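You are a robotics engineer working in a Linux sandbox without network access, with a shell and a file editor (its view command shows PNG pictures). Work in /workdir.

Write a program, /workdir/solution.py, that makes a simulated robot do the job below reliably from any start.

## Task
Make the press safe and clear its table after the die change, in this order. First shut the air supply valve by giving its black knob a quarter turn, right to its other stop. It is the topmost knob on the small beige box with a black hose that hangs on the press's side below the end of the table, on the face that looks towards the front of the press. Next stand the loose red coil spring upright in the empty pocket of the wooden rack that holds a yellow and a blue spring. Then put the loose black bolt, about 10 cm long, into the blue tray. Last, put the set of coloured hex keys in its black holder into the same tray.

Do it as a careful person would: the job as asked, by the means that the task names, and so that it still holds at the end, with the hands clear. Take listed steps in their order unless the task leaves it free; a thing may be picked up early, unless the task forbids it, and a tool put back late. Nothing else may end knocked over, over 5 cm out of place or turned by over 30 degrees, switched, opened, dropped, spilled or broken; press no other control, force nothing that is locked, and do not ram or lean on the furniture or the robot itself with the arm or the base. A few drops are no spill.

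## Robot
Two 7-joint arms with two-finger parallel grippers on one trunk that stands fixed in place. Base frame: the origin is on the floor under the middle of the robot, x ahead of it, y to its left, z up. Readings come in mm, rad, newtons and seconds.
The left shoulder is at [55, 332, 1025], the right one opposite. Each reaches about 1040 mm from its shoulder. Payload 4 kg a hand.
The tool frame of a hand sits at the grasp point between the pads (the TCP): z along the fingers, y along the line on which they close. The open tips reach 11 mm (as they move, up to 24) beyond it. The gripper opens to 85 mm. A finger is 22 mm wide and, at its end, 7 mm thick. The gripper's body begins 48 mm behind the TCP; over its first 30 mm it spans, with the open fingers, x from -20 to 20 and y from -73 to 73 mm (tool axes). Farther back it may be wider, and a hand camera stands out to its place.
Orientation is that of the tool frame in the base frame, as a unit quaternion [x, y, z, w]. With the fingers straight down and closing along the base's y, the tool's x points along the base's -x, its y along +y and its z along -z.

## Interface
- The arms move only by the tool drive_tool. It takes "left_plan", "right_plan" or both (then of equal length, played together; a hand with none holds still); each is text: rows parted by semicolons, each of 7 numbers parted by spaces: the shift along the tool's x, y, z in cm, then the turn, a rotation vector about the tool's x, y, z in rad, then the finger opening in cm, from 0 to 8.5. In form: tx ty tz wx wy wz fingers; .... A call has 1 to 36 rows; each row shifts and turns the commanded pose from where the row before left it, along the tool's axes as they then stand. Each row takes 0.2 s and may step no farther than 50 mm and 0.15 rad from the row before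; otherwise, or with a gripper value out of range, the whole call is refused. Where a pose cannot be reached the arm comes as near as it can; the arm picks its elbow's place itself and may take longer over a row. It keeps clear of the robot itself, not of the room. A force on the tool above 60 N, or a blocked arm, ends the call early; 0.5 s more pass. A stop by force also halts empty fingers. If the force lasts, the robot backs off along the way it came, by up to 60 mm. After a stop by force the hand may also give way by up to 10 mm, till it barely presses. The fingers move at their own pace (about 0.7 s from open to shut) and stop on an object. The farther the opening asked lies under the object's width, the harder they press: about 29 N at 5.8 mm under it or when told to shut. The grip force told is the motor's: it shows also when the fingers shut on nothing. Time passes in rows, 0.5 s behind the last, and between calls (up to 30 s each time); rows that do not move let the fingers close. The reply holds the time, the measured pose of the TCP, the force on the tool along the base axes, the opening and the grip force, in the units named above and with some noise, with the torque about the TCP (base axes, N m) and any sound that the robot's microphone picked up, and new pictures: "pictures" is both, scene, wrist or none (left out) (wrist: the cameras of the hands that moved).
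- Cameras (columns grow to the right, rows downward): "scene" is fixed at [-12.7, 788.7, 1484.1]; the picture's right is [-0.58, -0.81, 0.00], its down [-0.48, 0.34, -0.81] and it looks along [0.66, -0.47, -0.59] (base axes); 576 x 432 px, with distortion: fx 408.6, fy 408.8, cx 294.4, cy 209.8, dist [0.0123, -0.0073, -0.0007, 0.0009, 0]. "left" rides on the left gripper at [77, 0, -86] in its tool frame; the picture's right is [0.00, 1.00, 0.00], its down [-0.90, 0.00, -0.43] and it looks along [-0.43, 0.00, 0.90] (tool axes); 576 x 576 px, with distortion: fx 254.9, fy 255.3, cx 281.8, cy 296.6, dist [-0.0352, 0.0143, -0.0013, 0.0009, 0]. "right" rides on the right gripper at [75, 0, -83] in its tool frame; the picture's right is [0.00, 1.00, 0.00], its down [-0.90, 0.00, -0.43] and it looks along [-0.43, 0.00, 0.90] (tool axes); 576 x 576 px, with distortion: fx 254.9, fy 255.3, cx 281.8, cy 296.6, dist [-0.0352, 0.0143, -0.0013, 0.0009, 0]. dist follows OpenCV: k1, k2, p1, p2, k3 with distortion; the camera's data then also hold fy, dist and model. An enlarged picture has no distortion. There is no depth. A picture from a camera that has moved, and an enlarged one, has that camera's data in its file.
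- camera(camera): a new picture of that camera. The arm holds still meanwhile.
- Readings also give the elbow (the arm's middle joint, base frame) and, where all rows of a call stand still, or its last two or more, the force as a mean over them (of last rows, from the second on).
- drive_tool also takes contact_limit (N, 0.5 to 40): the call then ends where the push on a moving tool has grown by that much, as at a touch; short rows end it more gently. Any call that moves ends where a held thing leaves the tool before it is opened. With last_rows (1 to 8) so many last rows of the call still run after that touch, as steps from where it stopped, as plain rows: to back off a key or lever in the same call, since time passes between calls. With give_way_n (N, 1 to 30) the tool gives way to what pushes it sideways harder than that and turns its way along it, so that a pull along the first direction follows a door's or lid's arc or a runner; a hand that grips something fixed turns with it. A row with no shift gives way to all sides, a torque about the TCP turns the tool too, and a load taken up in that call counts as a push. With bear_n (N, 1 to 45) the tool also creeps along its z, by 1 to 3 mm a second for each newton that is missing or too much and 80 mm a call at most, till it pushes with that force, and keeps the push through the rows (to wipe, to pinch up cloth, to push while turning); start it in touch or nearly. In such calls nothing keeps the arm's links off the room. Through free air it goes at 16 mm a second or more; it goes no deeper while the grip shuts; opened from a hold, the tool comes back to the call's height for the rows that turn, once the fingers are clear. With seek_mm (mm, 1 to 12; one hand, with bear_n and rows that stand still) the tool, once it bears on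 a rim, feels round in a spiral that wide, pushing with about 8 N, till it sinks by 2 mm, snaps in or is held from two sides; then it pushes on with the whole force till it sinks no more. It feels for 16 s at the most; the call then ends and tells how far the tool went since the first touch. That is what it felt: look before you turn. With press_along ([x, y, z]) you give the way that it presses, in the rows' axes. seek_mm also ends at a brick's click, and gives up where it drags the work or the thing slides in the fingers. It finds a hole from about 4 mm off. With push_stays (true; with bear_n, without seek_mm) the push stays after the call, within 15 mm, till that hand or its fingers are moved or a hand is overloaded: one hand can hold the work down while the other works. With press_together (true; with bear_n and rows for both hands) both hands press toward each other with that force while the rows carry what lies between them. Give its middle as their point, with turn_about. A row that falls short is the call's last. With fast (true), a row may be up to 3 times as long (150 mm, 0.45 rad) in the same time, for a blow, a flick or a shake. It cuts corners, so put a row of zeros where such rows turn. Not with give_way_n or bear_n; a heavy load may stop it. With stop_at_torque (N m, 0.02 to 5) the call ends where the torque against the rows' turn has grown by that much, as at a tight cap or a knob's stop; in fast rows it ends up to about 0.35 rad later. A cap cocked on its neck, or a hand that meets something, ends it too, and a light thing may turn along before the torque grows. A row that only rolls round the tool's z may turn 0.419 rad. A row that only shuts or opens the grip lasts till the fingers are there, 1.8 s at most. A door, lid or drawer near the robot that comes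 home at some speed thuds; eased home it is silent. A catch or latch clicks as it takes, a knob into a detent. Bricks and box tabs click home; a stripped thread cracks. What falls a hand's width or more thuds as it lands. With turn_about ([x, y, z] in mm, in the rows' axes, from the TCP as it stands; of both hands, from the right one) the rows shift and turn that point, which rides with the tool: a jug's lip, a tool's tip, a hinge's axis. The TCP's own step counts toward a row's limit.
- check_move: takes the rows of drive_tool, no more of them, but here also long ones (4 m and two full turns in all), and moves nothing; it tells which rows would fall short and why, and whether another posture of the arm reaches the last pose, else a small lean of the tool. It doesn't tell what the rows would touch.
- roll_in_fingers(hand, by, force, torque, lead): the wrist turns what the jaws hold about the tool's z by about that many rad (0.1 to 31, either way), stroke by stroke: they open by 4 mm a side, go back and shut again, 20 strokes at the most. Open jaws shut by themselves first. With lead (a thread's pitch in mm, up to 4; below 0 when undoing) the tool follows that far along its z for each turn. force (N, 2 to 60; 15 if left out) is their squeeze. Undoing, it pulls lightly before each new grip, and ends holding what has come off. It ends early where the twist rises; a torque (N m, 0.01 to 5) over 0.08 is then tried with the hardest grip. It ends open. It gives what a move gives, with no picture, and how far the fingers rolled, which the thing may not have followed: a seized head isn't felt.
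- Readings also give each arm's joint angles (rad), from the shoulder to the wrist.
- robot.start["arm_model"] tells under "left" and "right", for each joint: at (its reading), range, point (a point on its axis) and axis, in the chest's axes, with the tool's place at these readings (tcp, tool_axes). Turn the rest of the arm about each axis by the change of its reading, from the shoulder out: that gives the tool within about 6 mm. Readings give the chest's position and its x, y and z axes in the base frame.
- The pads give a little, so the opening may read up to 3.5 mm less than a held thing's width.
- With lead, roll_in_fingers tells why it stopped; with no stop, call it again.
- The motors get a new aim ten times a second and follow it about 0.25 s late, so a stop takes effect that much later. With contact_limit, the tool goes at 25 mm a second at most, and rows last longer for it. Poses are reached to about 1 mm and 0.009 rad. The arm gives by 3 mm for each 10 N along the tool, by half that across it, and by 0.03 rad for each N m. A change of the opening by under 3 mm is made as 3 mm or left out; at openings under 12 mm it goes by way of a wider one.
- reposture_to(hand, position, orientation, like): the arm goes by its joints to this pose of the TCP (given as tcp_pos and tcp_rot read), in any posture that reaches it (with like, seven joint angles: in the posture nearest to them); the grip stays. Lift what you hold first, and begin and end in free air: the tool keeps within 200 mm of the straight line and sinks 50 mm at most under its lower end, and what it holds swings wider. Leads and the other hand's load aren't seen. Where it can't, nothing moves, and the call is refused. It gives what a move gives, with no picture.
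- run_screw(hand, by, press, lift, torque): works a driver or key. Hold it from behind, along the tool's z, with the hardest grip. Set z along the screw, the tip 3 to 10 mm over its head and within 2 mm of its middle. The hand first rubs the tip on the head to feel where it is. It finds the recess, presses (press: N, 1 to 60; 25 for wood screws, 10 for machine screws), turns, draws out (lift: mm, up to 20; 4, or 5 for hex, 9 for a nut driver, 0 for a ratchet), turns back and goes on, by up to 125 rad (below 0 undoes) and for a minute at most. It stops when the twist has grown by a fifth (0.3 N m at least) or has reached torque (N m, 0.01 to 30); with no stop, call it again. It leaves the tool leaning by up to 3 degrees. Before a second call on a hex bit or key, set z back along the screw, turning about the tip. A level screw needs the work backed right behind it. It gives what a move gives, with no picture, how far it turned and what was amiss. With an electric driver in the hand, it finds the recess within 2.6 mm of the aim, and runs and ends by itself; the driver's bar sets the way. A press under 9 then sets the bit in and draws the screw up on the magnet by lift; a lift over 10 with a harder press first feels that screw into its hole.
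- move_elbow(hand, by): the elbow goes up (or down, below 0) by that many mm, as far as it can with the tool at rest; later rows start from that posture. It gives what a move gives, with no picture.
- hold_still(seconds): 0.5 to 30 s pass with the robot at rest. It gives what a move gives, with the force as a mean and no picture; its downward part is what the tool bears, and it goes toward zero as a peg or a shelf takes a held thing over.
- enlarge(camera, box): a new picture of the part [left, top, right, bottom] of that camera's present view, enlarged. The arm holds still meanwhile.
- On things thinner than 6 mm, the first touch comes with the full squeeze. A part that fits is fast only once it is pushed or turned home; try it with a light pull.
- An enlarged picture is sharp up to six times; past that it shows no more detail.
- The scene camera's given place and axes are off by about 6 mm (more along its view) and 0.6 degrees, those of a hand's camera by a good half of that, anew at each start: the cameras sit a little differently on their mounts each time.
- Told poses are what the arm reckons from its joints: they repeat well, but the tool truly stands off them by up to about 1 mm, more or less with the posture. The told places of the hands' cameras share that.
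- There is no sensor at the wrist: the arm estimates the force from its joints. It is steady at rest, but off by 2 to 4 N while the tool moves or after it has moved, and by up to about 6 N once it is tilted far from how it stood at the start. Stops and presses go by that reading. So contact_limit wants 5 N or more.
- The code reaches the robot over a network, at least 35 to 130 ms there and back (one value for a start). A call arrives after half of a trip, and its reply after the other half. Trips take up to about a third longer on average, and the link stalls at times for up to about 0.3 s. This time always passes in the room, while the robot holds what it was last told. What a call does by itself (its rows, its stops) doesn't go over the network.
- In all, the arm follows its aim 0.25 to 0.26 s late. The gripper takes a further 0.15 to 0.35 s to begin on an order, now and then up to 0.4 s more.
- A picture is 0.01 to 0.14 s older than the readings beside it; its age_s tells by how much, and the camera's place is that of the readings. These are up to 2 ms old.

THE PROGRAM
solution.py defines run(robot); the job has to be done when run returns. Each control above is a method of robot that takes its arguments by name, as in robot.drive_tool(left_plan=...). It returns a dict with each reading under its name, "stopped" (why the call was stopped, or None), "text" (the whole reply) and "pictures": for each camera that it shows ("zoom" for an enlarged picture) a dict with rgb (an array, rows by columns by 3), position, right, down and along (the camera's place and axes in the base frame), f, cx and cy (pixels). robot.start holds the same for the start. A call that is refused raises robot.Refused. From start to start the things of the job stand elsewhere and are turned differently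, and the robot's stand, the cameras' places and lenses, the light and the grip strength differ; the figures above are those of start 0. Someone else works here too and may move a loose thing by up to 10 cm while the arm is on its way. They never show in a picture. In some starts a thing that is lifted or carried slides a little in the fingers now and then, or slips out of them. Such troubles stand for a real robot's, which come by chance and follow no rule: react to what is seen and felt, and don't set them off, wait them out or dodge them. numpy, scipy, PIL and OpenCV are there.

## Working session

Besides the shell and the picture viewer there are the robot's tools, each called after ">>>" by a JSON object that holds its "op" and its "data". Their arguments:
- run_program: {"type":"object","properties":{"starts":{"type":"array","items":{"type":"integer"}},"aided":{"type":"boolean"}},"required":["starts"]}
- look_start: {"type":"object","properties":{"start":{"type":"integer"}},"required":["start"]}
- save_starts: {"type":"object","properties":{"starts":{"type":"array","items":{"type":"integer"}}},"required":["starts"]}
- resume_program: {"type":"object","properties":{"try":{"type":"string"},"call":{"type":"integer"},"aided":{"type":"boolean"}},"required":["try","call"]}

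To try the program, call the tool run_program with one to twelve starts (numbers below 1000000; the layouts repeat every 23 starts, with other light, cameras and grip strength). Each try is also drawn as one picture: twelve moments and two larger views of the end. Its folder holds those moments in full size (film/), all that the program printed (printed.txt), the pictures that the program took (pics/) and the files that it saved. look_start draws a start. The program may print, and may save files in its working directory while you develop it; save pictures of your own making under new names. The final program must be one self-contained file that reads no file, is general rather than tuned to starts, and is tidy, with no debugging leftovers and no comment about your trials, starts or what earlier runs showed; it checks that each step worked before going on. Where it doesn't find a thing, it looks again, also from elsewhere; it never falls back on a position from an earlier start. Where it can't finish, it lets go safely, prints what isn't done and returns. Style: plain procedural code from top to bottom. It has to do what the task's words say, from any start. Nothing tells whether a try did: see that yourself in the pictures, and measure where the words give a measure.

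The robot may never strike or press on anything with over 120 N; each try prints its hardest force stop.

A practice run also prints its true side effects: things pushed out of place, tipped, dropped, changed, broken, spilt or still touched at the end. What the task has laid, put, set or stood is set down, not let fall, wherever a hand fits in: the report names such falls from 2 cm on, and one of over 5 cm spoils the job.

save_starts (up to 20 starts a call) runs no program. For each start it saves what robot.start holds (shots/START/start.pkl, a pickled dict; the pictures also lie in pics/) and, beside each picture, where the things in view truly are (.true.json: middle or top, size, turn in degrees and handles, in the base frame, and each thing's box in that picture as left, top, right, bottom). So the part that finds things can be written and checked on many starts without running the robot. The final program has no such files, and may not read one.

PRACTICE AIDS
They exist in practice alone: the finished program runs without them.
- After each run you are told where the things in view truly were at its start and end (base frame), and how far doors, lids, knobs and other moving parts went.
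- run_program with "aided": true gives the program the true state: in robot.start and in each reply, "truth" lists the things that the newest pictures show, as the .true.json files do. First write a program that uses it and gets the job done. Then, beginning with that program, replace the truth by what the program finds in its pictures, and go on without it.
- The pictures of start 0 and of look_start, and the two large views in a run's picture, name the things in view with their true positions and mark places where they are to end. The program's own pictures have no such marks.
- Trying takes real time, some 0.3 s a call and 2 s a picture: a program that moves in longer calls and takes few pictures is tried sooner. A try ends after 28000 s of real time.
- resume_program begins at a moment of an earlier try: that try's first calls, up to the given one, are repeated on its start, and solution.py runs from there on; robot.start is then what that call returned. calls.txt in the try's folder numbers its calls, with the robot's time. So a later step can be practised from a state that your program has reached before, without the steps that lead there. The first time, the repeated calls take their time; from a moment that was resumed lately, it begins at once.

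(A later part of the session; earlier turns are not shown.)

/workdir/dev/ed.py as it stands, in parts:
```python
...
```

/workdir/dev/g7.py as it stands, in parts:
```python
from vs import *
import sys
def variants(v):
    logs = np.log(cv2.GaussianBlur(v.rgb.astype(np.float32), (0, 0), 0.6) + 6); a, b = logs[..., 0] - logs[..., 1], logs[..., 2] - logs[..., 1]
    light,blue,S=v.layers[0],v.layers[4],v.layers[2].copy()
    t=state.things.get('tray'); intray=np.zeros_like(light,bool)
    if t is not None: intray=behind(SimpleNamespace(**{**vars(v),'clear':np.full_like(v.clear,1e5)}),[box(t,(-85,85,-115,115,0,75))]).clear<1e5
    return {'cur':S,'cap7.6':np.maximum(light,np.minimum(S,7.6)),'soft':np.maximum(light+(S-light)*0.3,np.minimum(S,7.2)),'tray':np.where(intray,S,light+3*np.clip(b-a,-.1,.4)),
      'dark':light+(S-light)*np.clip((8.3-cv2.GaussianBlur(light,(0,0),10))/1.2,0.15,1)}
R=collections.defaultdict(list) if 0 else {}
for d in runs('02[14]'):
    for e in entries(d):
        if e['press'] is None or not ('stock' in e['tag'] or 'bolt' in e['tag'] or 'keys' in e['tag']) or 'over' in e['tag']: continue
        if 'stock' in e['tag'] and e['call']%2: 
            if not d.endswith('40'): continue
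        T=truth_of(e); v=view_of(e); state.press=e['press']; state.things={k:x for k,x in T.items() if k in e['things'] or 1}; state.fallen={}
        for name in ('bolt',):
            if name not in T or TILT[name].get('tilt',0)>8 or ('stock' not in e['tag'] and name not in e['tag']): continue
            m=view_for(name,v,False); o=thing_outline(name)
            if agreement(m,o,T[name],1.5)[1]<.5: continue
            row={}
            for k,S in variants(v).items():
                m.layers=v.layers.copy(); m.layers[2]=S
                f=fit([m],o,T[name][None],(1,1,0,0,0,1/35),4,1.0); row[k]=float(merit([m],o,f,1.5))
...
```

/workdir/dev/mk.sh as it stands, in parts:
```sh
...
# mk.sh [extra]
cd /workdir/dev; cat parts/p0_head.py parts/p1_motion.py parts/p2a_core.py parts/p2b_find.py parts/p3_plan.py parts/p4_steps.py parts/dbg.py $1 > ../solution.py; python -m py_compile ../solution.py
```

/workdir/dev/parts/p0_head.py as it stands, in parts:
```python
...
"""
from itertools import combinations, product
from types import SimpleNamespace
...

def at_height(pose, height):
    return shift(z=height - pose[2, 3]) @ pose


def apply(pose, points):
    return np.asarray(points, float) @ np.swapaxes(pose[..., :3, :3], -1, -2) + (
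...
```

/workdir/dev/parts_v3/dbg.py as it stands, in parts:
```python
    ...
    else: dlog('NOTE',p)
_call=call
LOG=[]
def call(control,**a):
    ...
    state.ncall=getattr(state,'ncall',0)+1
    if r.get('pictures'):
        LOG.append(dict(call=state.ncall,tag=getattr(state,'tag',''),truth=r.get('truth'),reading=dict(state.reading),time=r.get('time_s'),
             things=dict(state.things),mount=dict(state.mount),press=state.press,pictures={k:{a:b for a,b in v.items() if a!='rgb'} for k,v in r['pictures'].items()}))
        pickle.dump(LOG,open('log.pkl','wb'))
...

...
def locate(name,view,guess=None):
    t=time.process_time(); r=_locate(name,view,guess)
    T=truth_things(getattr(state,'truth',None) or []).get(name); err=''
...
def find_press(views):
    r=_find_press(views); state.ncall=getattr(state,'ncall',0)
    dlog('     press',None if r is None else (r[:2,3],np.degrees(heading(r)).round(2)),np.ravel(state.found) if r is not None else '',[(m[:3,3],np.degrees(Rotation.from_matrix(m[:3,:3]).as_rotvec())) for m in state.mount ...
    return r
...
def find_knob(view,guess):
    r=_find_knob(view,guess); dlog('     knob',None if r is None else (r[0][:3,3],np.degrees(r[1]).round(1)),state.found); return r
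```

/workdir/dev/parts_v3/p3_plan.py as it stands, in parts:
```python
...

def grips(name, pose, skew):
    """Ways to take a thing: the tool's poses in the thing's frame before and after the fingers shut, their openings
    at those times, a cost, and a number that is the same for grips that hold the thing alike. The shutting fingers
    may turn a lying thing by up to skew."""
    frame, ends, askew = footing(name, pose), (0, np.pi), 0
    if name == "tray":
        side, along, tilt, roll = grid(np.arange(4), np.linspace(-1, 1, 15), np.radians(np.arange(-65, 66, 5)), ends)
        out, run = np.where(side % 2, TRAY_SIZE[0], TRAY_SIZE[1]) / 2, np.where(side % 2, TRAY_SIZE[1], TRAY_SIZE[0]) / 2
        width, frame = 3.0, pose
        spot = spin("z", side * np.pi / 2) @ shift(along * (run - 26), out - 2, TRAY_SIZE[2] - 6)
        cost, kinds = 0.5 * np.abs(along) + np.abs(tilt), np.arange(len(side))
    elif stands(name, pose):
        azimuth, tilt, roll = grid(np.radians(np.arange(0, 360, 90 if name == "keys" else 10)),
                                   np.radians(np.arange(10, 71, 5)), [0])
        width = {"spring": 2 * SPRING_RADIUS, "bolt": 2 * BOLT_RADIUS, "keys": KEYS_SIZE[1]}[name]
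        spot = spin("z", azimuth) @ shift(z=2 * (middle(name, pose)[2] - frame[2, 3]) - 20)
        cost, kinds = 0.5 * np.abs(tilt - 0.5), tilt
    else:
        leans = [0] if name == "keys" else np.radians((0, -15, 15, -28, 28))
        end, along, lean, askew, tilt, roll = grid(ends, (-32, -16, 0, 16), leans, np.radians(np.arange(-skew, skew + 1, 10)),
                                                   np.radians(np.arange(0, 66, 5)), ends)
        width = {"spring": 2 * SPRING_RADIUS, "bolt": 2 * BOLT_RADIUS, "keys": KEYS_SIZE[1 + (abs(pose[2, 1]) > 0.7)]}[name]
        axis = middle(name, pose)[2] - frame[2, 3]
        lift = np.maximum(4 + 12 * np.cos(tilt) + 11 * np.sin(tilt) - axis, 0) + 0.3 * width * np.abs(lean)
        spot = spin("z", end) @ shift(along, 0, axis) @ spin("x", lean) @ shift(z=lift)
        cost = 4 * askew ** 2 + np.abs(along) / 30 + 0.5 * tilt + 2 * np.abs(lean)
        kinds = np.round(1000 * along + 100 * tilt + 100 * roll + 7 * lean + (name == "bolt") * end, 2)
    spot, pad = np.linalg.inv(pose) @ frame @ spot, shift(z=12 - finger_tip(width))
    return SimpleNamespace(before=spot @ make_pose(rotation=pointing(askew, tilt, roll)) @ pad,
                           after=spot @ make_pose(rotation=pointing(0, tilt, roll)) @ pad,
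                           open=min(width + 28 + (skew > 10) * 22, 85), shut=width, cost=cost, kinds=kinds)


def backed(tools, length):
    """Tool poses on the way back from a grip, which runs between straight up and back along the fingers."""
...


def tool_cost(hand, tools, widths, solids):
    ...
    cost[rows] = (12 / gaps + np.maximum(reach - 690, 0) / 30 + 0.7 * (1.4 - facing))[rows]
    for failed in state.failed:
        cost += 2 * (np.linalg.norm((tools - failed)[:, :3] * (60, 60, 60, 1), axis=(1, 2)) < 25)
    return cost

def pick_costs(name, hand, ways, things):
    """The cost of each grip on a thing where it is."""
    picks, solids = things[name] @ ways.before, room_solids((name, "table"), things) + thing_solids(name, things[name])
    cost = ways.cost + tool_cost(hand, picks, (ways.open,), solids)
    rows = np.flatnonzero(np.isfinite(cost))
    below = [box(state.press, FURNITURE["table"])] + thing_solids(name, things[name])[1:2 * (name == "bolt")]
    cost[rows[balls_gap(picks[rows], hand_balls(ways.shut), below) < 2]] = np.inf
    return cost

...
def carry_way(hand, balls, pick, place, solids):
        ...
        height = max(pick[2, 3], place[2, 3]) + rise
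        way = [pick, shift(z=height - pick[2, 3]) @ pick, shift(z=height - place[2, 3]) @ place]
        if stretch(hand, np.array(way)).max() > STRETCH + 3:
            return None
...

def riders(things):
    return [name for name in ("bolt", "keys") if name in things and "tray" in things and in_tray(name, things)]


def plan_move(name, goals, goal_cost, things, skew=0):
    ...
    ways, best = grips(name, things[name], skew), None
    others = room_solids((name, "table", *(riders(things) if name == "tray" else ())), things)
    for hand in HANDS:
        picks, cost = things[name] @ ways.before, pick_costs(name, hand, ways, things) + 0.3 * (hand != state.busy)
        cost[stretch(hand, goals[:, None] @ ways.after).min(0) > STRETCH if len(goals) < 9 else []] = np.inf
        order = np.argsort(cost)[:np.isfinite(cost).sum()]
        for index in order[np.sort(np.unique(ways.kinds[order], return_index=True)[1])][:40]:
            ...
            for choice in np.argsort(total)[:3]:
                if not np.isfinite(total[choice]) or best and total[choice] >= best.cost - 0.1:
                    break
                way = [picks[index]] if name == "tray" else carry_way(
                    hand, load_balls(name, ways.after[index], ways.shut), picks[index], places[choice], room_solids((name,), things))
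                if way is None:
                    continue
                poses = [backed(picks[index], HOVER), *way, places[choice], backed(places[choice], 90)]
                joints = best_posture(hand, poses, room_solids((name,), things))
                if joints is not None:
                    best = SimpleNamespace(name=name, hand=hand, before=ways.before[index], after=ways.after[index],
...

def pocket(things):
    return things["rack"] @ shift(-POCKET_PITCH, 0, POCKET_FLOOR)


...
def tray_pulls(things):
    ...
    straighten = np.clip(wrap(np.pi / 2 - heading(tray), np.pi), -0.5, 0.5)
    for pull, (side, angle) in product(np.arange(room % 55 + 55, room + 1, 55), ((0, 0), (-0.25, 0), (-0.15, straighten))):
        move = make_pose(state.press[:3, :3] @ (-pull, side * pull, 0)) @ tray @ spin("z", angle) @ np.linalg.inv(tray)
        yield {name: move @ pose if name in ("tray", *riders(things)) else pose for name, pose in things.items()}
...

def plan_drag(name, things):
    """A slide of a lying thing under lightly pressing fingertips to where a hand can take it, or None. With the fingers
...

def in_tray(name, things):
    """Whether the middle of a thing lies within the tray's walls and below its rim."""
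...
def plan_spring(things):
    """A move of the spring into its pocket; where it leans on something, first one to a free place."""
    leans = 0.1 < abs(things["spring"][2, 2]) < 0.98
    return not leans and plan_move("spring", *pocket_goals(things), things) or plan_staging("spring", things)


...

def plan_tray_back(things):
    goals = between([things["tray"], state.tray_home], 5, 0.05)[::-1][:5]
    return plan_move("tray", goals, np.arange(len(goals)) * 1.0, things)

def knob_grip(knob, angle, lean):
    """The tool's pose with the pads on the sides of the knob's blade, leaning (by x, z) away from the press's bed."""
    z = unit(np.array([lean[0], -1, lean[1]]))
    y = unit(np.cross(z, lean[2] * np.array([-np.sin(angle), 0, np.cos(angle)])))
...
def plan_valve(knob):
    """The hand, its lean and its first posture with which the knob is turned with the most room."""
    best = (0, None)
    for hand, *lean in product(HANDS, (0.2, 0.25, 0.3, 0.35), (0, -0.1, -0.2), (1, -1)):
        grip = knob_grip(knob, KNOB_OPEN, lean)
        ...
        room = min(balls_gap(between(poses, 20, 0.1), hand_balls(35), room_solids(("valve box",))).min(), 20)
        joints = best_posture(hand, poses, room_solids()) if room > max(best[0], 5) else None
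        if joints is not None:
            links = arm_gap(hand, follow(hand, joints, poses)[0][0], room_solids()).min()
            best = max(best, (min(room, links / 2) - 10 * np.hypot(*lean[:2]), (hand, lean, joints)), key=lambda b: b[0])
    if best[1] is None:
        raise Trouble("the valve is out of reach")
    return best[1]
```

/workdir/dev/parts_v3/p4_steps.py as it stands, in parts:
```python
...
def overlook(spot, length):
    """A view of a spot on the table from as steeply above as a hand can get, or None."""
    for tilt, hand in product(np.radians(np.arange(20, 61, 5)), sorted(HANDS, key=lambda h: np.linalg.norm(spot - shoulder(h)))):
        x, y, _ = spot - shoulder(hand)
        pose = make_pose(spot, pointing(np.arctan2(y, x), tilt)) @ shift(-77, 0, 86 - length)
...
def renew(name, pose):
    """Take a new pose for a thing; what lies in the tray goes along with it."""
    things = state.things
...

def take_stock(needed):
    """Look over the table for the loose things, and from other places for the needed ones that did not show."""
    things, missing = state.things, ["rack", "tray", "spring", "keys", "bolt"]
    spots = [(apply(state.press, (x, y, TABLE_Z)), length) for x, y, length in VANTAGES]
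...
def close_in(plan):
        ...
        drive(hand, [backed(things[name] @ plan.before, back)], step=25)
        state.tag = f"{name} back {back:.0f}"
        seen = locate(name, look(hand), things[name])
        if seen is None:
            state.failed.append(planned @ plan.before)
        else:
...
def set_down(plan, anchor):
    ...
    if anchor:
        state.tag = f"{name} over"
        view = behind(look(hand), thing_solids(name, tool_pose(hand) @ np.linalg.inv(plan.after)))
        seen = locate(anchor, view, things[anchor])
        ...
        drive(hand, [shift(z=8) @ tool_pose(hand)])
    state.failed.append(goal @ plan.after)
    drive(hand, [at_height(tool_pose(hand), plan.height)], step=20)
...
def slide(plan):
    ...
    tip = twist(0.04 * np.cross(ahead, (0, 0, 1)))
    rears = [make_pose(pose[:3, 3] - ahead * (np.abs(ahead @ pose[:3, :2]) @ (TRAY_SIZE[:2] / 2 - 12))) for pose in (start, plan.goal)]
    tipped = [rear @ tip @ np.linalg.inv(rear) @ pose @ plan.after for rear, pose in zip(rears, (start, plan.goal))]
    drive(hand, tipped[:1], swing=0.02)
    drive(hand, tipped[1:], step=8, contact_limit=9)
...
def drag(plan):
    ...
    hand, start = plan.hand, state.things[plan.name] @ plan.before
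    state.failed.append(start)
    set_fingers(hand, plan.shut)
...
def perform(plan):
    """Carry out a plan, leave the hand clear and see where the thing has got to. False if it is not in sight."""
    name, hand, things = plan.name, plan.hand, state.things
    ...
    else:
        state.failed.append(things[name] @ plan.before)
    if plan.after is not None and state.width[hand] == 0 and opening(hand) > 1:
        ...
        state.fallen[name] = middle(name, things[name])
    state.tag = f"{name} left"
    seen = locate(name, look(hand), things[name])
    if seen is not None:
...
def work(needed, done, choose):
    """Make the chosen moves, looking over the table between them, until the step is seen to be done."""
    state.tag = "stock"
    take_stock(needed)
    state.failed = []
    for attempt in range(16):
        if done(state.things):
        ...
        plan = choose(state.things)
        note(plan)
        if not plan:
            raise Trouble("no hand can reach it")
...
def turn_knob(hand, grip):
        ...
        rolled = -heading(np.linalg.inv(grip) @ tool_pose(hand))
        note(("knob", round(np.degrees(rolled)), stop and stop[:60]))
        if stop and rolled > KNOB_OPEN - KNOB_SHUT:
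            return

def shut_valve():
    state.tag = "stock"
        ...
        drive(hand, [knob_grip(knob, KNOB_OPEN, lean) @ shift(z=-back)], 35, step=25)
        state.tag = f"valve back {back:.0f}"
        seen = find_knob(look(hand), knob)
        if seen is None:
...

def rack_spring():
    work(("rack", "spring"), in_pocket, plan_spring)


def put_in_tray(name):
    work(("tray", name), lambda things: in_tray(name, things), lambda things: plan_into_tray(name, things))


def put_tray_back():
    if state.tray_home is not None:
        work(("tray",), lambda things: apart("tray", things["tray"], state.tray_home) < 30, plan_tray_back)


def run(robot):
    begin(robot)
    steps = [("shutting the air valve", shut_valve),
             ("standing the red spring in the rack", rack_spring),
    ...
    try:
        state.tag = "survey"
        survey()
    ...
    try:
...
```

```bash
cd /workdir/dev; cat > h4.py <<'E'
from ed import sub
s=open('parts/p3_plan.py').read()
a,b=s.index('def grips('),s.index('def backed(')
s=s[:a]+'''def grips(name, pose, skew):
    """Ways to take a thing: the tool's poses in the thing's frame before and after the fingers shut, their openings
    at those times, a cost, and a number that is the same for grips that hold the thing alike. The shutting fingers
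    may turn a lying thing by up to skew (degrees)."""
    frame, ends, askew = footing(name, pose), (0, np.pi), 0
    axis = middle(name, pose)[2] - frame[2, 3]
    on_edge = name == "keys" and abs(pose[2, 1]) > 0.7
    width = {"spring": 2 * SPRING_RADIUS, "bolt": 2 * BOLT_RADIUS, "keys": KEYS_SIZE[1 + on_edge], "tray": 3.0}[name]
    if name == "tray":
        side, along, tilt, roll = grid(np.arange(4), np.linspace(-1, 1, 15), np.radians(np.arange(-65, 66, 5)), ends)
        run, out = TRAY_SIZE[side % 2] / 2, TRAY_SIZE[1 - side % 2] / 2
        frame, spot = pose, spin("z", side * np.pi / 2) @ shift(along * (run - 26), out - 2, TRAY_SIZE[2] - 6)
        cost, kinds = 0.5 * np.abs(along) + np.abs(tilt), np.arange(len(side))
    elif stands(name, pose):
        azimuths = np.radians(np.arange(0, 360, 90 if name == "keys" else 10))
        azimuth, tilt, roll = grid(azimuths, np.radians(np.arange(10, 71, 5)), [0])
        spot = spin("z", azimuth) @ shift(z=2 * axis - 20)
        cost, kinds = 0.5 * np.abs(tilt - 0.5), tilt
    else:
        leans = [0] if name == "keys" else np.radians((0, -15, 15, -28, 28))
        skews, tilts = np.radians(np.arange(-skew, skew + 1, 10)), np.radians(np.arange(0, 66, 5))
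        end, along, lean, askew, tilt, roll = grid(ends, (-32, -16, 0, 16), leans, skews, tilts, ends)
        lift = np.maximum(4 + 12 * np.cos(tilt) + 11 * np.sin(tilt) - axis, 0) + 0.3 * width * np.abs(lean)
        spot = spin("z", end) @ shift(along, 0, axis) @ spin("x", lean) @ shift(z=lift)
        cost = 4 * askew ** 2 + np.abs(along) / 30 + 0.5 * tilt + 2 * np.abs(lean)
        kinds = np.round(1000 * along + 100 * tilt + 100 * roll + 7 * lean + (name == "bolt") * end, 2)
    spot, pad = np.linalg.inv(pose) @ frame @ spot, shift(z=12 - finger_tip(width))
    return SimpleNamespace(before=spot @ make_pose(rotation=pointing(askew, tilt, roll)) @ pad,
                           after=spot @ make_pose(rotation=pointing(0, tilt, roll)) @ pad,
                           open=min(width + 28 + (skew > 10) * 22, 85), shut=width, cost=cost, kinds=kinds)


'''+s[b:]
a,b=s.index('def plan_drag('),s.index('def in_tray(')
s=s[:a]+'''def drag_touches(name, pose, solids):
    """Ways to put the fingertips on top of a lying thing, shut or spread along it: hand, opening, poses and costs."""
    frame = footing(name, pose)
    half = {"spring": SPRING_RADIUS, "bolt": BOLT_RADIUS, "keys": KEYS_SIZE[2] / 2}[name]
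    top = at_height(frame, middle(name, pose)[2] + half)
    for width, alongs, azimuths in ((0, (-30, 0, 30), np.arange(0, 360, 15)), (SPREAD, (0,), (90, 270))):
        along, azimuth, tilt = grid(alongs, np.radians(azimuths), np.radians(np.arange(20, 73, 4)))
        tools = top @ shift(along) @ make_pose(rotation=pointing(azimuth, tilt)) @ shift(11, 0, -finger_tip(width))
        for hand in HANDS:
            looking = tool_cost(hand, backed(tools, NEAR), (SPREAD,), solids) / 10
            yield hand, width, tools, tool_cost(hand, tools, (width,), solids) + looking + tilt + np.abs(along) / 30


def drag_tracks(name, things, solids):
    """Clear tracks for a lying thing that keep it out of the slots: its moves along each, its turn, and a cost that
    tells how hard it is to take at the end."""
    pose, frame = things[name], footing(name, things[name])
    ways, start, share = grips(name, pose, 30), np.linalg.inv(state.press) @ frame, np.linspace(0, 1, 8)
    for back, side, angle in product((0, 35, 70, 105), (-50, 0, 50, 100, 150), np.radians((0, -20, 20, -40, 40))):
        track, length = shift(-back * share, side * share) @ start @ spin("z", angle * share), np.hypot(back, side)
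        astride = np.abs(track[:, 0, 3, None] - SLOTS).min(1) < SLOT_WIDTH - 50 * np.abs(track[:, 0, 0])
        moves = state.press @ track @ np.linalg.inv(frame)
        if length < 30 + 55 * abs(angle) or astride[1:].any() or track[-1, 0, 3] < 90:
            continue
        if np.all(balls_gap(moves[1:] @ pose, thing_balls(name), solids) >= np.minimum(2 * np.arange(1, 8), 6)):
            cost = min(pick_costs(name, hand, ways, {**things, name: moves[-1] @ pose}).min() for hand in HANDS)
            remote = 12 + np.hypot(*(track[-1, :2, 3] - (270, -130))) / 20
            yield moves, angle, min(cost, remote) + length / 150 + abs(angle)


def plan_drag(name, things):
    """A slide of a lying thing under lightly pressing fingertips to where a hand can take it, or None.
    It takes two spread tips to turn the thing on the way."""
    pose, solids = things[name], room_solids((name, "table"), things)
    if stands(name, pose):
        return None
    touches, best, least = list(drag_touches(name, pose, solids)), None, np.inf
    for (moves, angle, later), (hand, width, tools, cost) in product(drag_tracks(name, things, solids), touches):
        rows = np.flatnonzero(later + cost < least)
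        if (angle and not width) or not len(rows):
            continue
        underway = np.max([tool_cost(hand, move @ tools[rows], (width,), solids) for move in moves[[2, 4, 7]]], 0)
        total = later + cost[rows] + underway
        if total.min() < least:
            way = moves @ tools[rows[np.argmin(total)]]
            joints = best_posture(hand, [backed(way[0], HOVER), *way, backed(way[-1], 90)], solids)
            if joints is not None:
                least = total.min()
                best = SimpleNamespace(name=name, hand=hand, before=np.linalg.inv(pose) @ way[0], after=None,
                                       open=SPREAD, shut=width, goal=moves[-1] @ pose, joints=joints, cost=least)
    return best


'''+s[b:]
open('parts/p3_plan.py','w').write(s)
sub('p3_plan.py',
('''    for failed in state.failed:
        cost += 2 * (np.linalg.norm((tools - failed)[:, :3]''','''    for tried in state.tried:
        cost += 2 * (np.linalg.norm((tools - tried)[:, :3]'''),
('''    """The cost of each grip on a thing where it is."""
    picks, solids = things[name] @ ways.before, room_solids((name, "table"), things) + thing_solids(name, things[name])
    cost = ways.cost + tool_cost(hand, picks, (ways.open,), solids)
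    rows = np.flatnonzero(np.isfinite(cost))
    below = [box(state.press, FURNITURE["table"])] + thing_solids(name, things[name])[1:2 * (name == "bolt")]
    cost[rows[balls_gap(picks[rows], hand_balls(ways.shut), below) < 2]] = np.inf
''','''    """The cost of each grip on a thing where it is. The shut fingers must miss the table and a bolt's head."""
    picks, parts = things[name] @ ways.before, thing_solids(name, things[name])
    cost = ways.cost + tool_cost(hand, picks, (ways.open,), room_solids((name, "table"), things) + parts)
    rows = np.flatnonzero(np.isfinite(cost))
    missed = [furniture("table")] + (parts[1:] if name == "bolt" else [])
    cost[rows[balls_gap(picks[rows], hand_balls(ways.shut), missed) < 2]] = np.inf
'''),
('''def riders(things):
''','''def riders(things):
    """The names of the things that lie in the tray."""
'''),
('''    others = room_solids((name, "table", *(riders(things) if name == "tray" else ())), things)
    for hand in HANDS:
        picks, cost = things[name] @ ways.before, pick_costs(name, hand, ways, things) + 0.3 * (hand != state.busy)
        cost[stretch(hand, goals[:, None] @ ways.after).min(0) > STRETCH if len(goals) < 9 else []] = np.inf
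''','''    picks, solids = things[name] @ ways.before, room_solids((name,), things)
    others = room_solids((name, "table", *(riders(things) if name == "tray" else ())), things)
    for hand in HANDS:
        cost = pick_costs(name, hand, ways, things) + 0.3 * (hand != state.busy)
        if name == "tray":
            cost[stretch(hand, goals[:, None] @ ways.after).min(0) > STRETCH] = np.inf
'''),
('''                if not np.isfinite(total[choice]) or best and total[choice] >= best.cost - 0.1:
                    break
                way = [picks[index]] if name == "tray" else carry_way(
                    hand, load_balls(name, ways.after[index], ways.shut), picks[index], places[choice], room_solids((name,), things))
                if way is None:
                    continue
                poses = [backed(picks[index], HOVER), *way, places[choice], backed(places[choice], 90)]
                joints = best_posture(hand, poses, room_solids((name,), things))
''','''                if total[choice] >= (best.cost - 0.1 if best else np.inf):
                    break
                pick, place, load = picks[index], places[choice], load_balls(name, ways.after[index], ways.shut)
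                way = [pick] if name == "tray" else carry_way(hand, load, pick, place, solids)
                if way is None:
                    continue
                joints = best_posture(hand, [backed(pick, HOVER), *way, place, backed(place, 90)], solids)
'''),
('''        way = [pick, shift(z=height - pick[2, 3]) @ pick, shift(z=height - place[2, 3]) @ place]
''','''        way = [pick, at_height(pick, height), at_height(place, height)]
'''),
('''def pocket(things):
''','''def pocket(things):
    """The frame on the floor of the rack's free pocket."""
'''),
('''    for pull, (side, angle) in product(np.arange(room % 55 + 55, room + 1, 55), ((0, 0), (-0.25, 0), (-0.15, straighten))):
''','''    pulls = np.arange(room % 55 + 55, room + 1, 55)
    for pull, (side, angle) in product(pulls, ((0, 0), (-0.25, 0), (-0.15, straighten))):
'''),
('''    return not leans and plan_move("spring", *pocket_goals(things), things) or plan_staging("spring", things)
''','''    direct = None if leans else plan_move("spring", *pocket_goals(things), things)
    return direct or plan_staging("spring", things)
'''),
('''    """A move of the spring into its pocket; where it leans on something, first one to a free place."""''',
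 '''    """A move of the spring into its pocket; where it leans or is hard to take, first one to a better place."""'''),
('''def plan_tray_back(things):
''','''def plan_tray_back(things):
    """A move of the tray to where it stood, or as near to that as a hand gets it."""
'''),
('''    """The tool's pose with the pads on the sides of the knob's blade, leaning (by x, z) away from the press's bed."""
''','''    """The tool's pose with the pads on the sides of the knob's blade. The lean tells how far the fingers point along
    x and z, which keeps the hand off the press's bed, and which way round the hand is."""
'''),
('''            best = max(best, (min(room, links / 2) - 10 * np.hypot(*lean[:2]), (hand, lean, joints)), key=lambda b: b[0])
    if best[1] is None:
        raise Trouble("the valve is out of reach")
    return best[1]
''','''            score = min(room, links / 2) - 10 * np.hypot(*lean[:2])
            if score > most:
                most, best = score, (hand, lean, joints)
    if best is None:
        raise Trouble("the valve is out of reach")
    return best
'''),
('    best = (0, None)\n','    most, best = 0, None\n'),
('if room > max(best[0], 5) else','if room > max(most, 5) else'))

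sub('p4_steps.py',
('''    for tilt, hand in product(np.radians(np.arange(20, 61, 5)), sorted(HANDS, key=lambda h: np.linalg.norm(spot - shoulder(h)))):
''','''    hands = sorted(HANDS, key=lambda hand: np.linalg.norm(spot - shoulder(hand)))
    for tilt, hand in product(np.radians(np.arange(20, 61, 5)), hands):
'''),
('''    """Take a new pose for a thing; what lies in the tray goes along with it."""''','''    """Keep a new pose for a thing; what lies in the tray goes along with the tray."""'''),
('''        state.tag = f"{name} back {back:.0f}"
''',''),
('state.failed.append(planned','state.tried.append(planned'),
('''def at_height(pose, height):
    return shift(z=height - pose[2, 3]) @ pose


''',''),
('''        state.tag = f"{name} over"
''',''),
('state.failed.append(goal','state.tried.append(goal'),
('''    rears = [make_pose(pose[:3, 3] - ahead * (np.abs(ahead @ pose[:3, :2]) @ (TRAY_SIZE[:2] / 2 - 12))) for pose in (start, plan.goal)]
''','''    rears = [make_pose(pose[:3, 3] - ahead * (np.abs(ahead @ pose[:3, :2]) @ (TRAY_SIZE[:2] / 2 - 12)))
             for pose in (start, plan.goal)]
'''),
('state.failed.append(start)','state.tried.append(start)'),
('state.failed.append(things','state.tried.append(things'),
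('''    """Carry out a plan, leave the hand clear and see where the thing has got to. False if it is not in sight."""''',
 '''    """Carry out a plan, leave the hand clear and see where the thing has got to."""'''),
('''    state.tag = f"{name} left"
''',''),
('''    state.tag = "stock"
    take_stock(needed)
    state.failed = []
    for attempt in range(16):''','''    take_stock(needed)
    state.tried = []
    for attempt in range(ATTEMPTS):'''),
('''        note(plan)
''',''),
('''            state.tag = "stock"
            take_stock(needed)''','''            take_stock(needed)'''),
('''        note(("knob", round(np.degrees(rolled)), stop and stop[:60]))
''',''),
('''    state.tag = "stock"
    take_stock(())
''','''    """Turn the knob to its other stop, and see from its pointer that it stands there."""
    survey()
    take_stock(())
'''),
('''        state.tag = f"valve back {back:.0f}"
''',''),
)
s=open('parts/p4_steps.py').read()
s=s[:s.index('def rack_spring')]+'''def rack_spring():
    work(("rack", "spring"), in_pocket, plan_spring)


def put_in_tray(name):
    work(("tray", name), partial(in_tray, name), partial(plan_into_tray, name))


def tray_is_back(things):
    return apart("tray", things["tray"], state.tray_home) < 30


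def put_tray_back():
    if state.tray_home is not None:
        work(("tray",), tray_is_back, plan_tray_back)


def let_go():
    """Set down what a hand may still hold, where it is, and open the fingers."""
    for hand in HANDS:
        if state.width[hand] == 0 and opening(hand) > 1:
            drive(hand, [at_height(tool_pose(hand), TABLE_Z + 15)], step=10, contact_limit=8)
        if state.width[hand] < opening(hand) - 1:
            set_fingers(hand, opening(hand) + RELEASE)
            drive(hand, [tool_pose(hand) @ shift(z=-90)], step=25)


def clear_hands():
    for hand in HANDS:
        park(hand)


def try_step(what, step):
    """Do a step. Where it cannot be done, say so, let go and give False."""
    try:
        step()
    except (Trouble, state.robot.Refused) as trouble:
        print(f"Not done: {what} ({trouble}).")
        let_go()
        return False
    return True


def run(robot):
    begin(robot)
    going = True
    for what, step in (("shutting the air valve", shut_valve),
                       ("standing the red spring in the rack", rack_spring),
                       ("putting the bolt into the tray", partial(put_in_tray, "bolt")),
                       ("putting the hex keys into the tray", partial(put_in_tray, "keys"))):
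        if going:
            going = try_step(what, step)
        else:
            print(f"Not done: {what} (it has to wait for the step before).")
    try_step("sliding the tray back to its place", put_tray_back)
    try_step("taking the hands away", clear_hands)
'''
open('parts/p4_steps.py','w').write(s)
sub('p0_head.py',('from itertools import','from functools import partial\nfrom itertools import'))
sub('dbg.py',
('''    if r.get('pictures'):
''','''    if r.get('pictures'):
        state.tag=find_tag()
'''),
('''_call=call
''','''import sys
def find_tag():
    f=sys._getframe()
    while f:
        n,L=f.f_code.co_name,f.f_locals
        if n=='_close_in' or n=='close_in' and 'back' in L: return f"{L['name']} back {L['back']:.0f}"
        if n=='set_down': return L['name']+' over'
        if n=='carry': return L['plan'].name+' dropped'
        if n=='perform': return L['name']+' left'
        if n=='take_stock': return 'stock'
        if n=='survey': return 'survey'
        if n=='shut_valve' and 'back' in L: return f"valve back {L['back']:.0f}"
        f=f.f_back
    return ''
_close_in=close_in
def close_in(plan):
    note(plan); return _close_in(plan)
_search=search
def search(*a,**k):
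    r=_search(*a,**k); state.found=getattr(state,'found',[])+r; return r
_call=call
'''),
('''    t=time.process_time(); r=_locate''','''    state.found=[]; t=time.process_time(); r=_locate'''),
(""",np.ravel(state.found) if r is not None else '',""",""",[] if r is None else [round(float(merit([v],placed(np.linalg.inv(shift(*RACK_SPOT)),table_outline()),r@shift(*RACK_SPOT),3)),2) for v in views],"""),
("""    r=_find_knob(view,guess); dlog('     knob',None if r is None else (r[0][:3,3],np.degrees(r[1]).round(1)),state.found); return r""",
"""    global merit
    m=merit; got=[]
    def merit(views,o,p,reach):
        x=m(views,o,p,reach)
        if np.ndim(x)==0: got.append(round(float(x),2))
        return x
    r=_find_knob(view,guess); merit=m; dlog('     knob',None if r is None else (r[0][:3,3],np.degrees(r[1]).round(1)),got); return r"""))
E
python h4.py; sed -i 's/^    state.tag=.stock.$/    survey()/' skip.py; sed -i 's/^def shut_valve():$/def shut_valve():\n    survey()/' tumble.py; cat skip.py; tail -4 tumble.py; cat > final.sh <<'E'
#!/bin/bash
cd /workdir/dev; cat parts/p0_head.py parts/p1_motion.py parts/p2a_core.py parts/p2b_find.py parts/p3_plan.py parts/p4_steps.py > ../solution.py; python -m py_compile ../solution.py
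E
chmod +x final.sh; ./final.sh; awk 'length>120{print FNR": "length": "$0}' ../solution.py; python -m pyflakes ../solution.py 2>&1 | head; grep -n "state.failed\|state.tag\|state.found\|note(" ../solution.py; ./mk.sh; python g3.py
```

```text
_ts=take_stock
def shut_valve():
    survey()
    for t in getattr(state,'truth',None) or state.robot.start.get('truth',[]): pass
    _ts(())
    for t in state.truth:
        if t['name'] in NAMES and t.get('tilt',0)>8: state.fallen[NAMES[t['name']]]=np.array(t['centre'],float); state.things.pop(NAMES[t['name']],None)
    print(f'<{name} {mode}',t and t[0].get('tilt',0),end='> ')
def shut_valve():
    survey()
    state.rng=np.random.default_rng(int(state.robot.start['pictures']['scene']['rgb'].sum())%100000)
1361: 121:     """Lower the held thing on its goal, which goes with the anchor. False, with the hand up again, where it won't go."""
python3.13: No module named pyflakes
drag-spring/r/c4.4/t56 to [ 991. -235.  918.] 12.264715909957886
drag-keys/r/c4.9/t64 to [ 962. -310.  900.] 7.35594367980957
```

```bash
cd /workdir/dev; python - <<'E'
from ed import sub
sub('p4_steps.py',('''"""Lower the held thing on its goal, which goes with the anchor. False, with the hand up again, where it won't go."""''',
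'''"""Lower the held thing on its goal, which goes with the anchor. False, with the hand up, where it won't go."""'''))
E
./mk.sh
```

```text
(no output)
```

>>> {"op": "run_program", "data": {"starts": [37,104,105,106,107,108,109,110,111,112,113,114], "aided": true}}

```text
start 37: the program ran to its end; ended at 416 s after 187 calls; force stops 0; side effects: none; picture: runs/027_start37/film.png
truly, at the start (base frame, mm): air supply valve middle [626.0, -136.0, 533.0], turned to 45.0 degrees (shut -45.0, open 45.0); die spring middle [907.0, -317.0, 945.0], turned 18.0 degrees; free spring pocket top [765.0, -460.0, 911.0], turned 90.0 degrees; short slot bolt middle [769.0, -21.0, 950.0], turned -78.0 degrees; parts tray middle [999.0, -48.0, 937.0], turned 9.0 degrees; hex key set middle [1033.0, -410.0, 914.0], turned -157.0 degrees
truly, at the end (base frame, mm): air supply valve middle [626.0, -136.0, 533.0], turned to -45.0 degrees (shut -45.0, open 45.0); die spring middle [764.0, -457.0, 957.0], turned 11.0 degrees; free spring pocket top [765.0, -460.0, 911.0], turned 90.0 degrees; short slot bolt middle [982.0, -112.0, 954.0], turned -94.0 degrees; parts tray middle [993.0, -47.0, 937.0], turned 9.0 degrees; hex key set middle [989.0, -16.0, 918.0], turned -170.0 degrees
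truly, parts that move: air supply valve turns from -45 (shut) to 45 (open) degrees: 45 at the start, -45 to 45 on the way, -45 at the end
move-spring/r/c2/t40 move-bolt/r/c5/t60 drag-keys/r/c5/t64 move-keys/r/c4/t50 move-tray/r/c4/t55 move-keys/r/c5/t35 move-tray/r/c4/t55

start 104: the program ran to its end; ended at 210 s after 105 calls; force stops 0; side effects: none; picture: runs/027_start104/film.png
truly, at the start (base frame, mm): air supply valve middle [504.0, 311.0, 533.0], turned to 45.0 degrees (shut -45.0, open 45.0); die spring middle [754.0, 231.0, 945.0], turned -135.0 degrees; free spring pocket top [831.0, 180.0, 911.0], turned 135.0 degrees; short slot bolt middle [574.0, 364.0, 950.0], turned -124.0 degrees; parts tray middle [765.0, 673.0, 937.0], turned -14.0 degrees; hex key set middle [815.0, 324.0, 914.0], turned -173.0 degrees
truly, at the end (base frame, mm): air supply valve middle [504.0, 311.0, 533.0], turned to -45.0 degrees (shut -45.0, open 45.0); die spring middle [831.0, 179.0, 957.0], turned -103.0 degrees; free spring pocket top [831.0, 180.0, 911.0], turned 135.0 degrees; short slot bolt middle [758.0, 739.0, 954.0], turned -106.0 degrees; parts tray middle [765.0, 673.0, 937.0], turned -14.0 degrees; hex key set middle [764.0, 659.0, 918.0], turned -163.0 degrees
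truly, parts that move: air supply valve turns from -45 (shut) to 45 (open) degrees: 45 at the start, -45 to 45 on the way, -45 at the end; right run button slides from 0 (shut) to 6 (open) mm: -0 at the start, -0 to -0 on the way, -0 at the end
move-spring/l/c2/t30 move-bolt/l/c5/t30 move-keys/l/c5/t25

start 105: the program ran to its end; ended at 477 s after 214 calls; force stops 0; side effects: none; picture: runs/027_start105/film.png
truly, at the start (base frame, mm): air supply valve middle [626.0, -87.0, 533.0], turned to 45.0 degrees (shut -45.0, open 45.0); die spring middle [773.0, -325.0, 945.0], turned 114.0 degrees; free spring pocket top [765.0, -410.0, 911.0], turned 90.0 degrees; short slot bolt middle [739.0, -105.0, 950.0], turned 110.0 degrees; parts tray middle [1019.0, -10.0, 937.0], turned 74.0 degrees; hex key set middle [985.0, -260.0, 914.0], turned -165.0 degrees
truly, at the end (base frame, mm): air supply valve middle [626.0, -87.0, 533.0], turned to -45.0 degrees (shut -45.0, open 45.0); die spring middle [764.0, -410.0, 957.0], turned 108.0 degrees; free spring pocket top [765.0, -410.0, 911.0], turned 90.0 degrees; short slot bolt middle [962.0, -21.0, 954.0], turned 99.0 degrees; parts tray middle [1025.0, -15.0, 937.0], turned 74.0 degrees; hex key set middle [1057.0, -11.0, 918.0], turned -157.0 degrees
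truly, parts that move: air supply valve turns from -45 (shut) to 45 (open) degrees: 45 at the start, -45 to 45 on the way, -45 at the end
move-spring/r/c2/t30 move-bolt/r/c6/t55 move-keys/r/c4/t50 move-tray/l/c4/t60 move-tray/l/c3/t55 move-tray/r/c3/t35 move-keys/r/c5/t30 move-tray/l/c4/t60

start 106: the program ran to its end; ended at 409 s after 185 calls; force stops 0; side effects: none; picture: runs/027_start106/film.png
truly, at the start (base frame, mm): air supply valve middle [626.0, -137.0, 533.0], turned to 45.0 degrees (shut -45.0, open 45.0); die spring middle [907.0, -317.0, 945.0], turned 18.0 degrees; free spring pocket top [764.0, -460.0, 911.0], turned 90.0 degrees; short slot bolt middle [769.0, -21.0, 950.0], turned -78.0 degrees; parts tray middle [999.0, -48.0, 937.0], turned 9.0 degrees; hex key set middle [1033.0, -410.0, 914.0], turned -157.0 degrees
truly, at the end (base frame, mm): air supply valve middle [626.0, -137.0, 533.0], turned to -45.0 degrees (shut -45.0, open 45.0); die spring middle [766.0, -461.0, 957.0], turned 12.0 degrees; free spring pocket top [764.0, -460.0, 911.0], turned 90.0 degrees; short slot bolt middle [982.0, -113.0, 954.0], turned -96.0 degrees; parts tray middle [994.0, -49.0, 937.0], turned 9.0 degrees; hex key set middle [989.0, -19.0, 918.0], turned -170.0 degrees
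truly, parts that move: air supply valve turns from -45 (shut) to 45 (open) degrees: 45 at the start, -45 to 45 on the way, -45 at the end
move-spring/r/c2/t40 move-bolt/r/c5/t60 drag-keys/r/c5/t64 move-keys/r/c4/t50 move-tray/r/c4/t55 move-keys/r/c5/t35 move-tray/r/c4/t55

start 107: the program ran to its end; ended at 362 s after 165 calls; force stops 0; side effects: none; picture: runs/027_start107/film.png
truly, at the start (base frame, mm): air supply valve middle [626.0, -87.0, 533.0], turned to 45.0 degrees (shut -45.0, open 45.0); die spring middle [727.0, -317.0, 945.0], turned 88.0 degrees; free spring pocket top [765.0, -410.0, 911.0], turned 90.0 degrees; short slot bolt middle [801.0, -27.0, 950.0], turned 152.0 degrees; parts tray middle [939.0, -39.0, 937.0], turned 179.0 degrees; hex key set middle [821.0, -243.0, 914.0], turned -85.0 degrees
truly, at the end (base frame, mm): air supply valve middle [626.0, -87.0, 533.0], turned to -45.0 degrees (shut -45.0, open 45.0); die spring middle [765.0, -411.0, 957.0], turned 81.0 degrees; free spring pocket top [765.0, -410.0, 911.0], turned 90.0 degrees; short slot bolt middle [918.0, -100.0, 954.0], turned 173.0 degrees; parts tray middle [939.0, -40.0, 937.0], turned 180.0 degrees; hex key set middle [941.0, -11.0, 918.0], turned -170.0 degrees
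truly, parts that move: air supply valve turns from -45 (shut) to 45 (open) degrees: 45 at the start, -45 to 45 on the way, -45 at the end
move-spring/r/c2/t30 move-bolt/r/c5/t50 move-keys/r/c6/t45 move-tray/r/c3/t45 move-keys/r/c6/t35 move-tray/r/c3/t45

start 108: the program ran to its end; ended at 386 s after 184 calls; force stops 0; side effects: none; picture: runs/027_start108/film.png
truly, at the start (base frame, mm): air supply valve middle [626.0, -136.0, 533.0], turned to 45.0 degrees (shut -45.0, open 45.0); die spring middle [726.0, -361.0, 945.0], turned 121.0 degrees; free spring pocket top [765.0, -460.0, 911.0], turned 90.0 degrees; short slot bolt middle [789.0, -148.0, 950.0], turned -38.0 degrees; parts tray middle [1004.0, -53.0, 937.0], turned -48.0 degrees; hex key set middle [1054.0, -427.0, 914.0], turned -36.0 degrees
truly, at the end (base frame, mm): air supply valve middle [626.0, -136.0, 533.0], turned to -45.0 degrees (shut -45.0, open 45.0); die spring middle [764.0, -461.0, 957.0], turned 118.0 degrees; free spring pocket top [765.0, -460.0, 911.0], turned 90.0 degrees; short slot bolt middle [951.0, -80.0, 954.0], turned -35.0 degrees; parts tray middle [1006.0, -54.0, 937.0], turned -48.0 degrees; hex key set middle [1039.0, -45.0, 918.0], turned -8.0 degrees
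truly, parts that move: air supply valve turns from -45 (shut) to 45 (open) degrees: 45 at the start, -45 to 45 on the way, -45 at the end
move-spring/r/c2/t30 move-bolt/r/c5/t50 move-keys/r/c7/t60 move-tray/r/c4/t55 move-keys/r/c6/t30 move-tray/r/c4/t50 move-tray/r/c4/t50

start 109: the program ran to its end; ended at 344 s after 170 calls; force stops 0; side effects: none; picture: runs/027_start109/film.png
truly, at the start (base frame, mm): air supply valve middle [626.0, -37.0, 533.0], turned to 45.0 degrees (shut -45.0, open 45.0); die spring middle [887.0, -279.0, 945.0], turned 133.0 degrees; free spring pocket top [765.0, -360.0, 911.0], turned 90.0 degrees; short slot bolt middle [705.0, 38.0, 950.0], turned 116.0 degrees; parts tray middle [910.0, 33.0, 937.0], turned -81.0 degrees; hex key set middle [743.0, -242.0, 914.0], turned -116.0 degrees
truly, at the end (base frame, mm): air supply valve middle [626.0, -37.0, 533.0], turned to -45.0 degrees (shut -45.0, open 45.0); die spring middle [764.0, -362.0, 957.0], turned 154.0 degrees; free spring pocket top [765.0, -360.0, 911.0], turned 90.0 degrees; short slot bolt middle [857.0, -1.0, 954.0], turned 101.0 degrees; parts tray middle [911.0, 33.0, 937.0], turned -80.0 degrees; hex key set middle [939.0, 51.0, 918.0], turned -130.0 degrees
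truly, parts that move: air supply valve turns from -45 (shut) to 45 (open) degrees: 45 at the start, -45 to 45 on the way, -45 at the end
move-spring/r/c2/t45 move-bolt/r/c5/t40 SLIP move-bolt/r/c5/t40 move-tray/l/c3/t45 move-keys/r/c6/t30 move-tray/l/c3/t45

start 110: the program ran to its end; ended at 241 s after 107 calls; force stops 0; side effects: none; picture: runs/027_start110/film.png
truly, at the start (base frame, mm): air supply valve middle [504.0, 311.0, 533.0], turned to 45.0 degrees (shut -45.0, open 45.0); die spring middle [691.0, 316.0, 945.0], turned -122.0 degrees; free spring pocket top [831.0, 180.0, 911.0], turned 135.0 degrees; short slot bolt middle [690.0, 529.0, 950.0], turned 75.0 degrees; parts tray middle [793.0, 699.0, 937.0], turned -7.0 degrees; hex key set middle [754.0, 388.0, 914.0], turned 88.0 degrees
truly, at the end (base frame, mm): air supply valve middle [504.0, 311.0, 533.0], turned to -45.0 degrees (shut -45.0, open 45.0); die spring middle [831.0, 180.0, 957.0], turned -109.0 degrees; free spring pocket top [831.0, 180.0, 911.0], turned 135.0 degrees; short slot bolt middle [777.0, 762.0, 954.0], turned 84.0 degrees; parts tray middle [793.0, 699.0, 937.0], turned -7.0 degrees; hex key set middle [792.0, 685.0, 918.0], turned 13.0 degrees
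truly, parts that move: air supply valve turns from -45 (shut) to 45 (open) degrees: 45 at the start, -45 to 45 on the way, -45 at the end
move-spring/l/c2/t30 move-bolt/l/c5/t35 move-keys/l/c6/t30

start 111: the program ran to its end; ended at 209 s after 109 calls; force stops 0; side effects: none; picture: runs/027_start111/film.png
truly, at the start (base frame, mm): air supply valve middle [504.0, 311.0, 533.0], turned to 45.0 degrees (shut -45.0, open 45.0); die spring middle [649.0, 290.0, 945.0], turned 128.0 degrees; free spring pocket top [831.0, 180.0, 911.0], turned 135.0 degrees; short slot bolt middle [695.0, 493.0, 950.0], turned 99.0 degrees; parts tray middle [770.0, 667.0, 937.0], turned 54.0 degrees; hex key set middle [914.0, 422.0, 914.0], turned 177.0 degrees
truly, at the end (base frame, mm): air supply valve middle [504.0, 311.0, 533.0], turned to -45.0 degrees (shut -45.0, open 45.0); die spring middle [832.0, 179.0, 957.0], turned 142.0 degrees; free spring pocket top [831.0, 180.0, 911.0], turned 135.0 degrees; short slot bolt middle [708.0, 683.0, 954.0], turned 143.0 degrees; parts tray middle [770.0, 667.0, 937.0], turned 54.0 degrees; hex key set middle [794.0, 649.0, 918.0], turned -126.0 degrees
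truly, parts that move: air supply valve turns from -45 (shut) to 45 (open) degrees: 45 at the start, -45 to 45 on the way, -45 at the end
move-spring/l/c2/t30 move-bolt/l/c5/t30 move-keys/l/c5/t35

start 112: the program ran to its end; ended at 413 s after 190 calls; force stops 0; side effects: none; picture: runs/027_start112/film.png
truly, at the start (base frame, mm): air supply valve middle [576.0, -137.0, 533.0], turned to 45.0 degrees (shut -45.0, open 45.0); die spring middle [666.0, -344.0, 945.0], turned 65.0 degrees; free spring pocket top [714.0, -460.0, 911.0], turned 90.0 degrees; short slot bolt middle [721.0, -185.0, 950.0], turned 148.0 degrees; parts tray middle [1008.0, -53.0, 937.0], turned 98.0 degrees; hex key set middle [913.0, -278.0, 914.0], turned -52.0 degrees
truly, at the end (base frame, mm): air supply valve middle [576.0, -137.0, 533.0], turned to -45.0 degrees (shut -45.0, open 45.0); die spring middle [714.0, -459.0, 957.0], turned 57.0 degrees; free spring pocket top [714.0, -460.0, 911.0], turned 90.0 degrees; short slot bolt middle [961.0, -90.0, 954.0], turned 158.0 degrees; parts tray middle [1012.0, -56.0, 937.0], turned 98.0 degrees; hex key set middle [1044.0, -64.0, 918.0], turned -21.0 degrees
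truly, parts that move: air supply valve turns from -45 (shut) to 45 (open) degrees: 45 at the start, -45 to 45 on the way, -45 at the end
move-spring/r/c2/t30 move-bolt/r/c6/t50 move-keys/r/c5/t60 move-tray/r/c4/t55 move-keys/r/c6/t40 SLIP move-keys/r/c6/t40 move-tray/r/c4/t60

start 113: the program ran to its end; ended at 246 s after 121 calls; force stops 0; side effects: none; picture: runs/027_start113/film.png
truly, at the start (base frame, mm): air supply valve middle [469.0, 347.0, 533.0], turned to 45.0 degrees (shut -45.0, open 45.0); die spring middle [654.0, 333.0, 945.0], turned 135.0 degrees; free spring pocket top [795.0, 216.0, 911.0], turned 135.0 degrees; short slot bolt middle [595.0, 436.0, 950.0], turned -164.0 degrees; parts tray middle [715.0, 739.0, 937.0], turned 115.0 degrees; hex key set middle [745.0, 408.0, 914.0], turned 7.0 degrees
truly, at the end (base frame, mm): air supply valve middle [469.0, 347.0, 533.0], turned to -45.0 degrees (shut -45.0, open 45.0); die spring middle [795.0, 216.0, 957.0], turned 165.0 degrees; free spring pocket top [795.0, 216.0, 911.0], turned 135.0 degrees; short slot bolt middle [674.0, 691.0, 954.0], turned -151.0 degrees; parts tray middle [715.0, 739.0, 937.0], turned 115.0 degrees; hex key set middle [750.0, 741.0, 918.0], turned 6.0 degrees
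truly, parts that move: air supply valve turns from -45 (shut) to 45 (open) degrees: 45 at the start, -45 to 45 on the way, -45 at the end
move-spring/l/c2/t30 SLIP move-spring/l/c2/t30 move-bolt/l/c5/t30 move-keys/l/c5/t30

start 114: the program ran to its end; ended at 411 s after 183 calls; force stops 0; side effects: none; picture: runs/027_start114/film.png
truly, at the start (base frame, mm): air supply valve middle [576.0, -137.0, 533.0], turned to 45.0 degrees (shut -45.0, open 45.0); die spring middle [855.0, -364.0, 945.0], turned 161.0 degrees; free spring pocket top [714.0, -460.0, 911.0], turned 90.0 degrees; short slot bolt middle [723.0, -102.0, 950.0], turned 170.0 degrees; parts tray middle [903.0, -43.0, 937.0], turned 11.0 degrees; hex key set middle [943.0, -428.0, 914.0], turned 49.0 degrees
truly, at the end (base frame, mm): air supply valve middle [576.0, -137.0, 533.0], turned to -45.0 degrees (shut -45.0, open 45.0); die spring middle [712.0, -460.0, 957.0], turned 168.0 degrees; free spring pocket top [714.0, -460.0, 911.0], turned 90.0 degrees; short slot bolt middle [866.0, 9.0, 954.0], turned -168.0 degrees; parts tray middle [903.0, -44.0, 937.0], turned 11.0 degrees; hex key set middle [909.0, -75.0, 918.0], turned 12.0 degrees
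truly, parts that move: air supply valve turns from -45 (shut) to 45 (open) degrees: 45 at the start, -45 to 45 on the way, -45 at the end
move-spring/r/c2/t35 move-bolt/r/c5/t45 drag-keys/r/c5/t44 move-keys/r/c5/t45 move-tray/r/c3/t45 move-keys/r/c5/t25 move-tray/r/c3/t40
```

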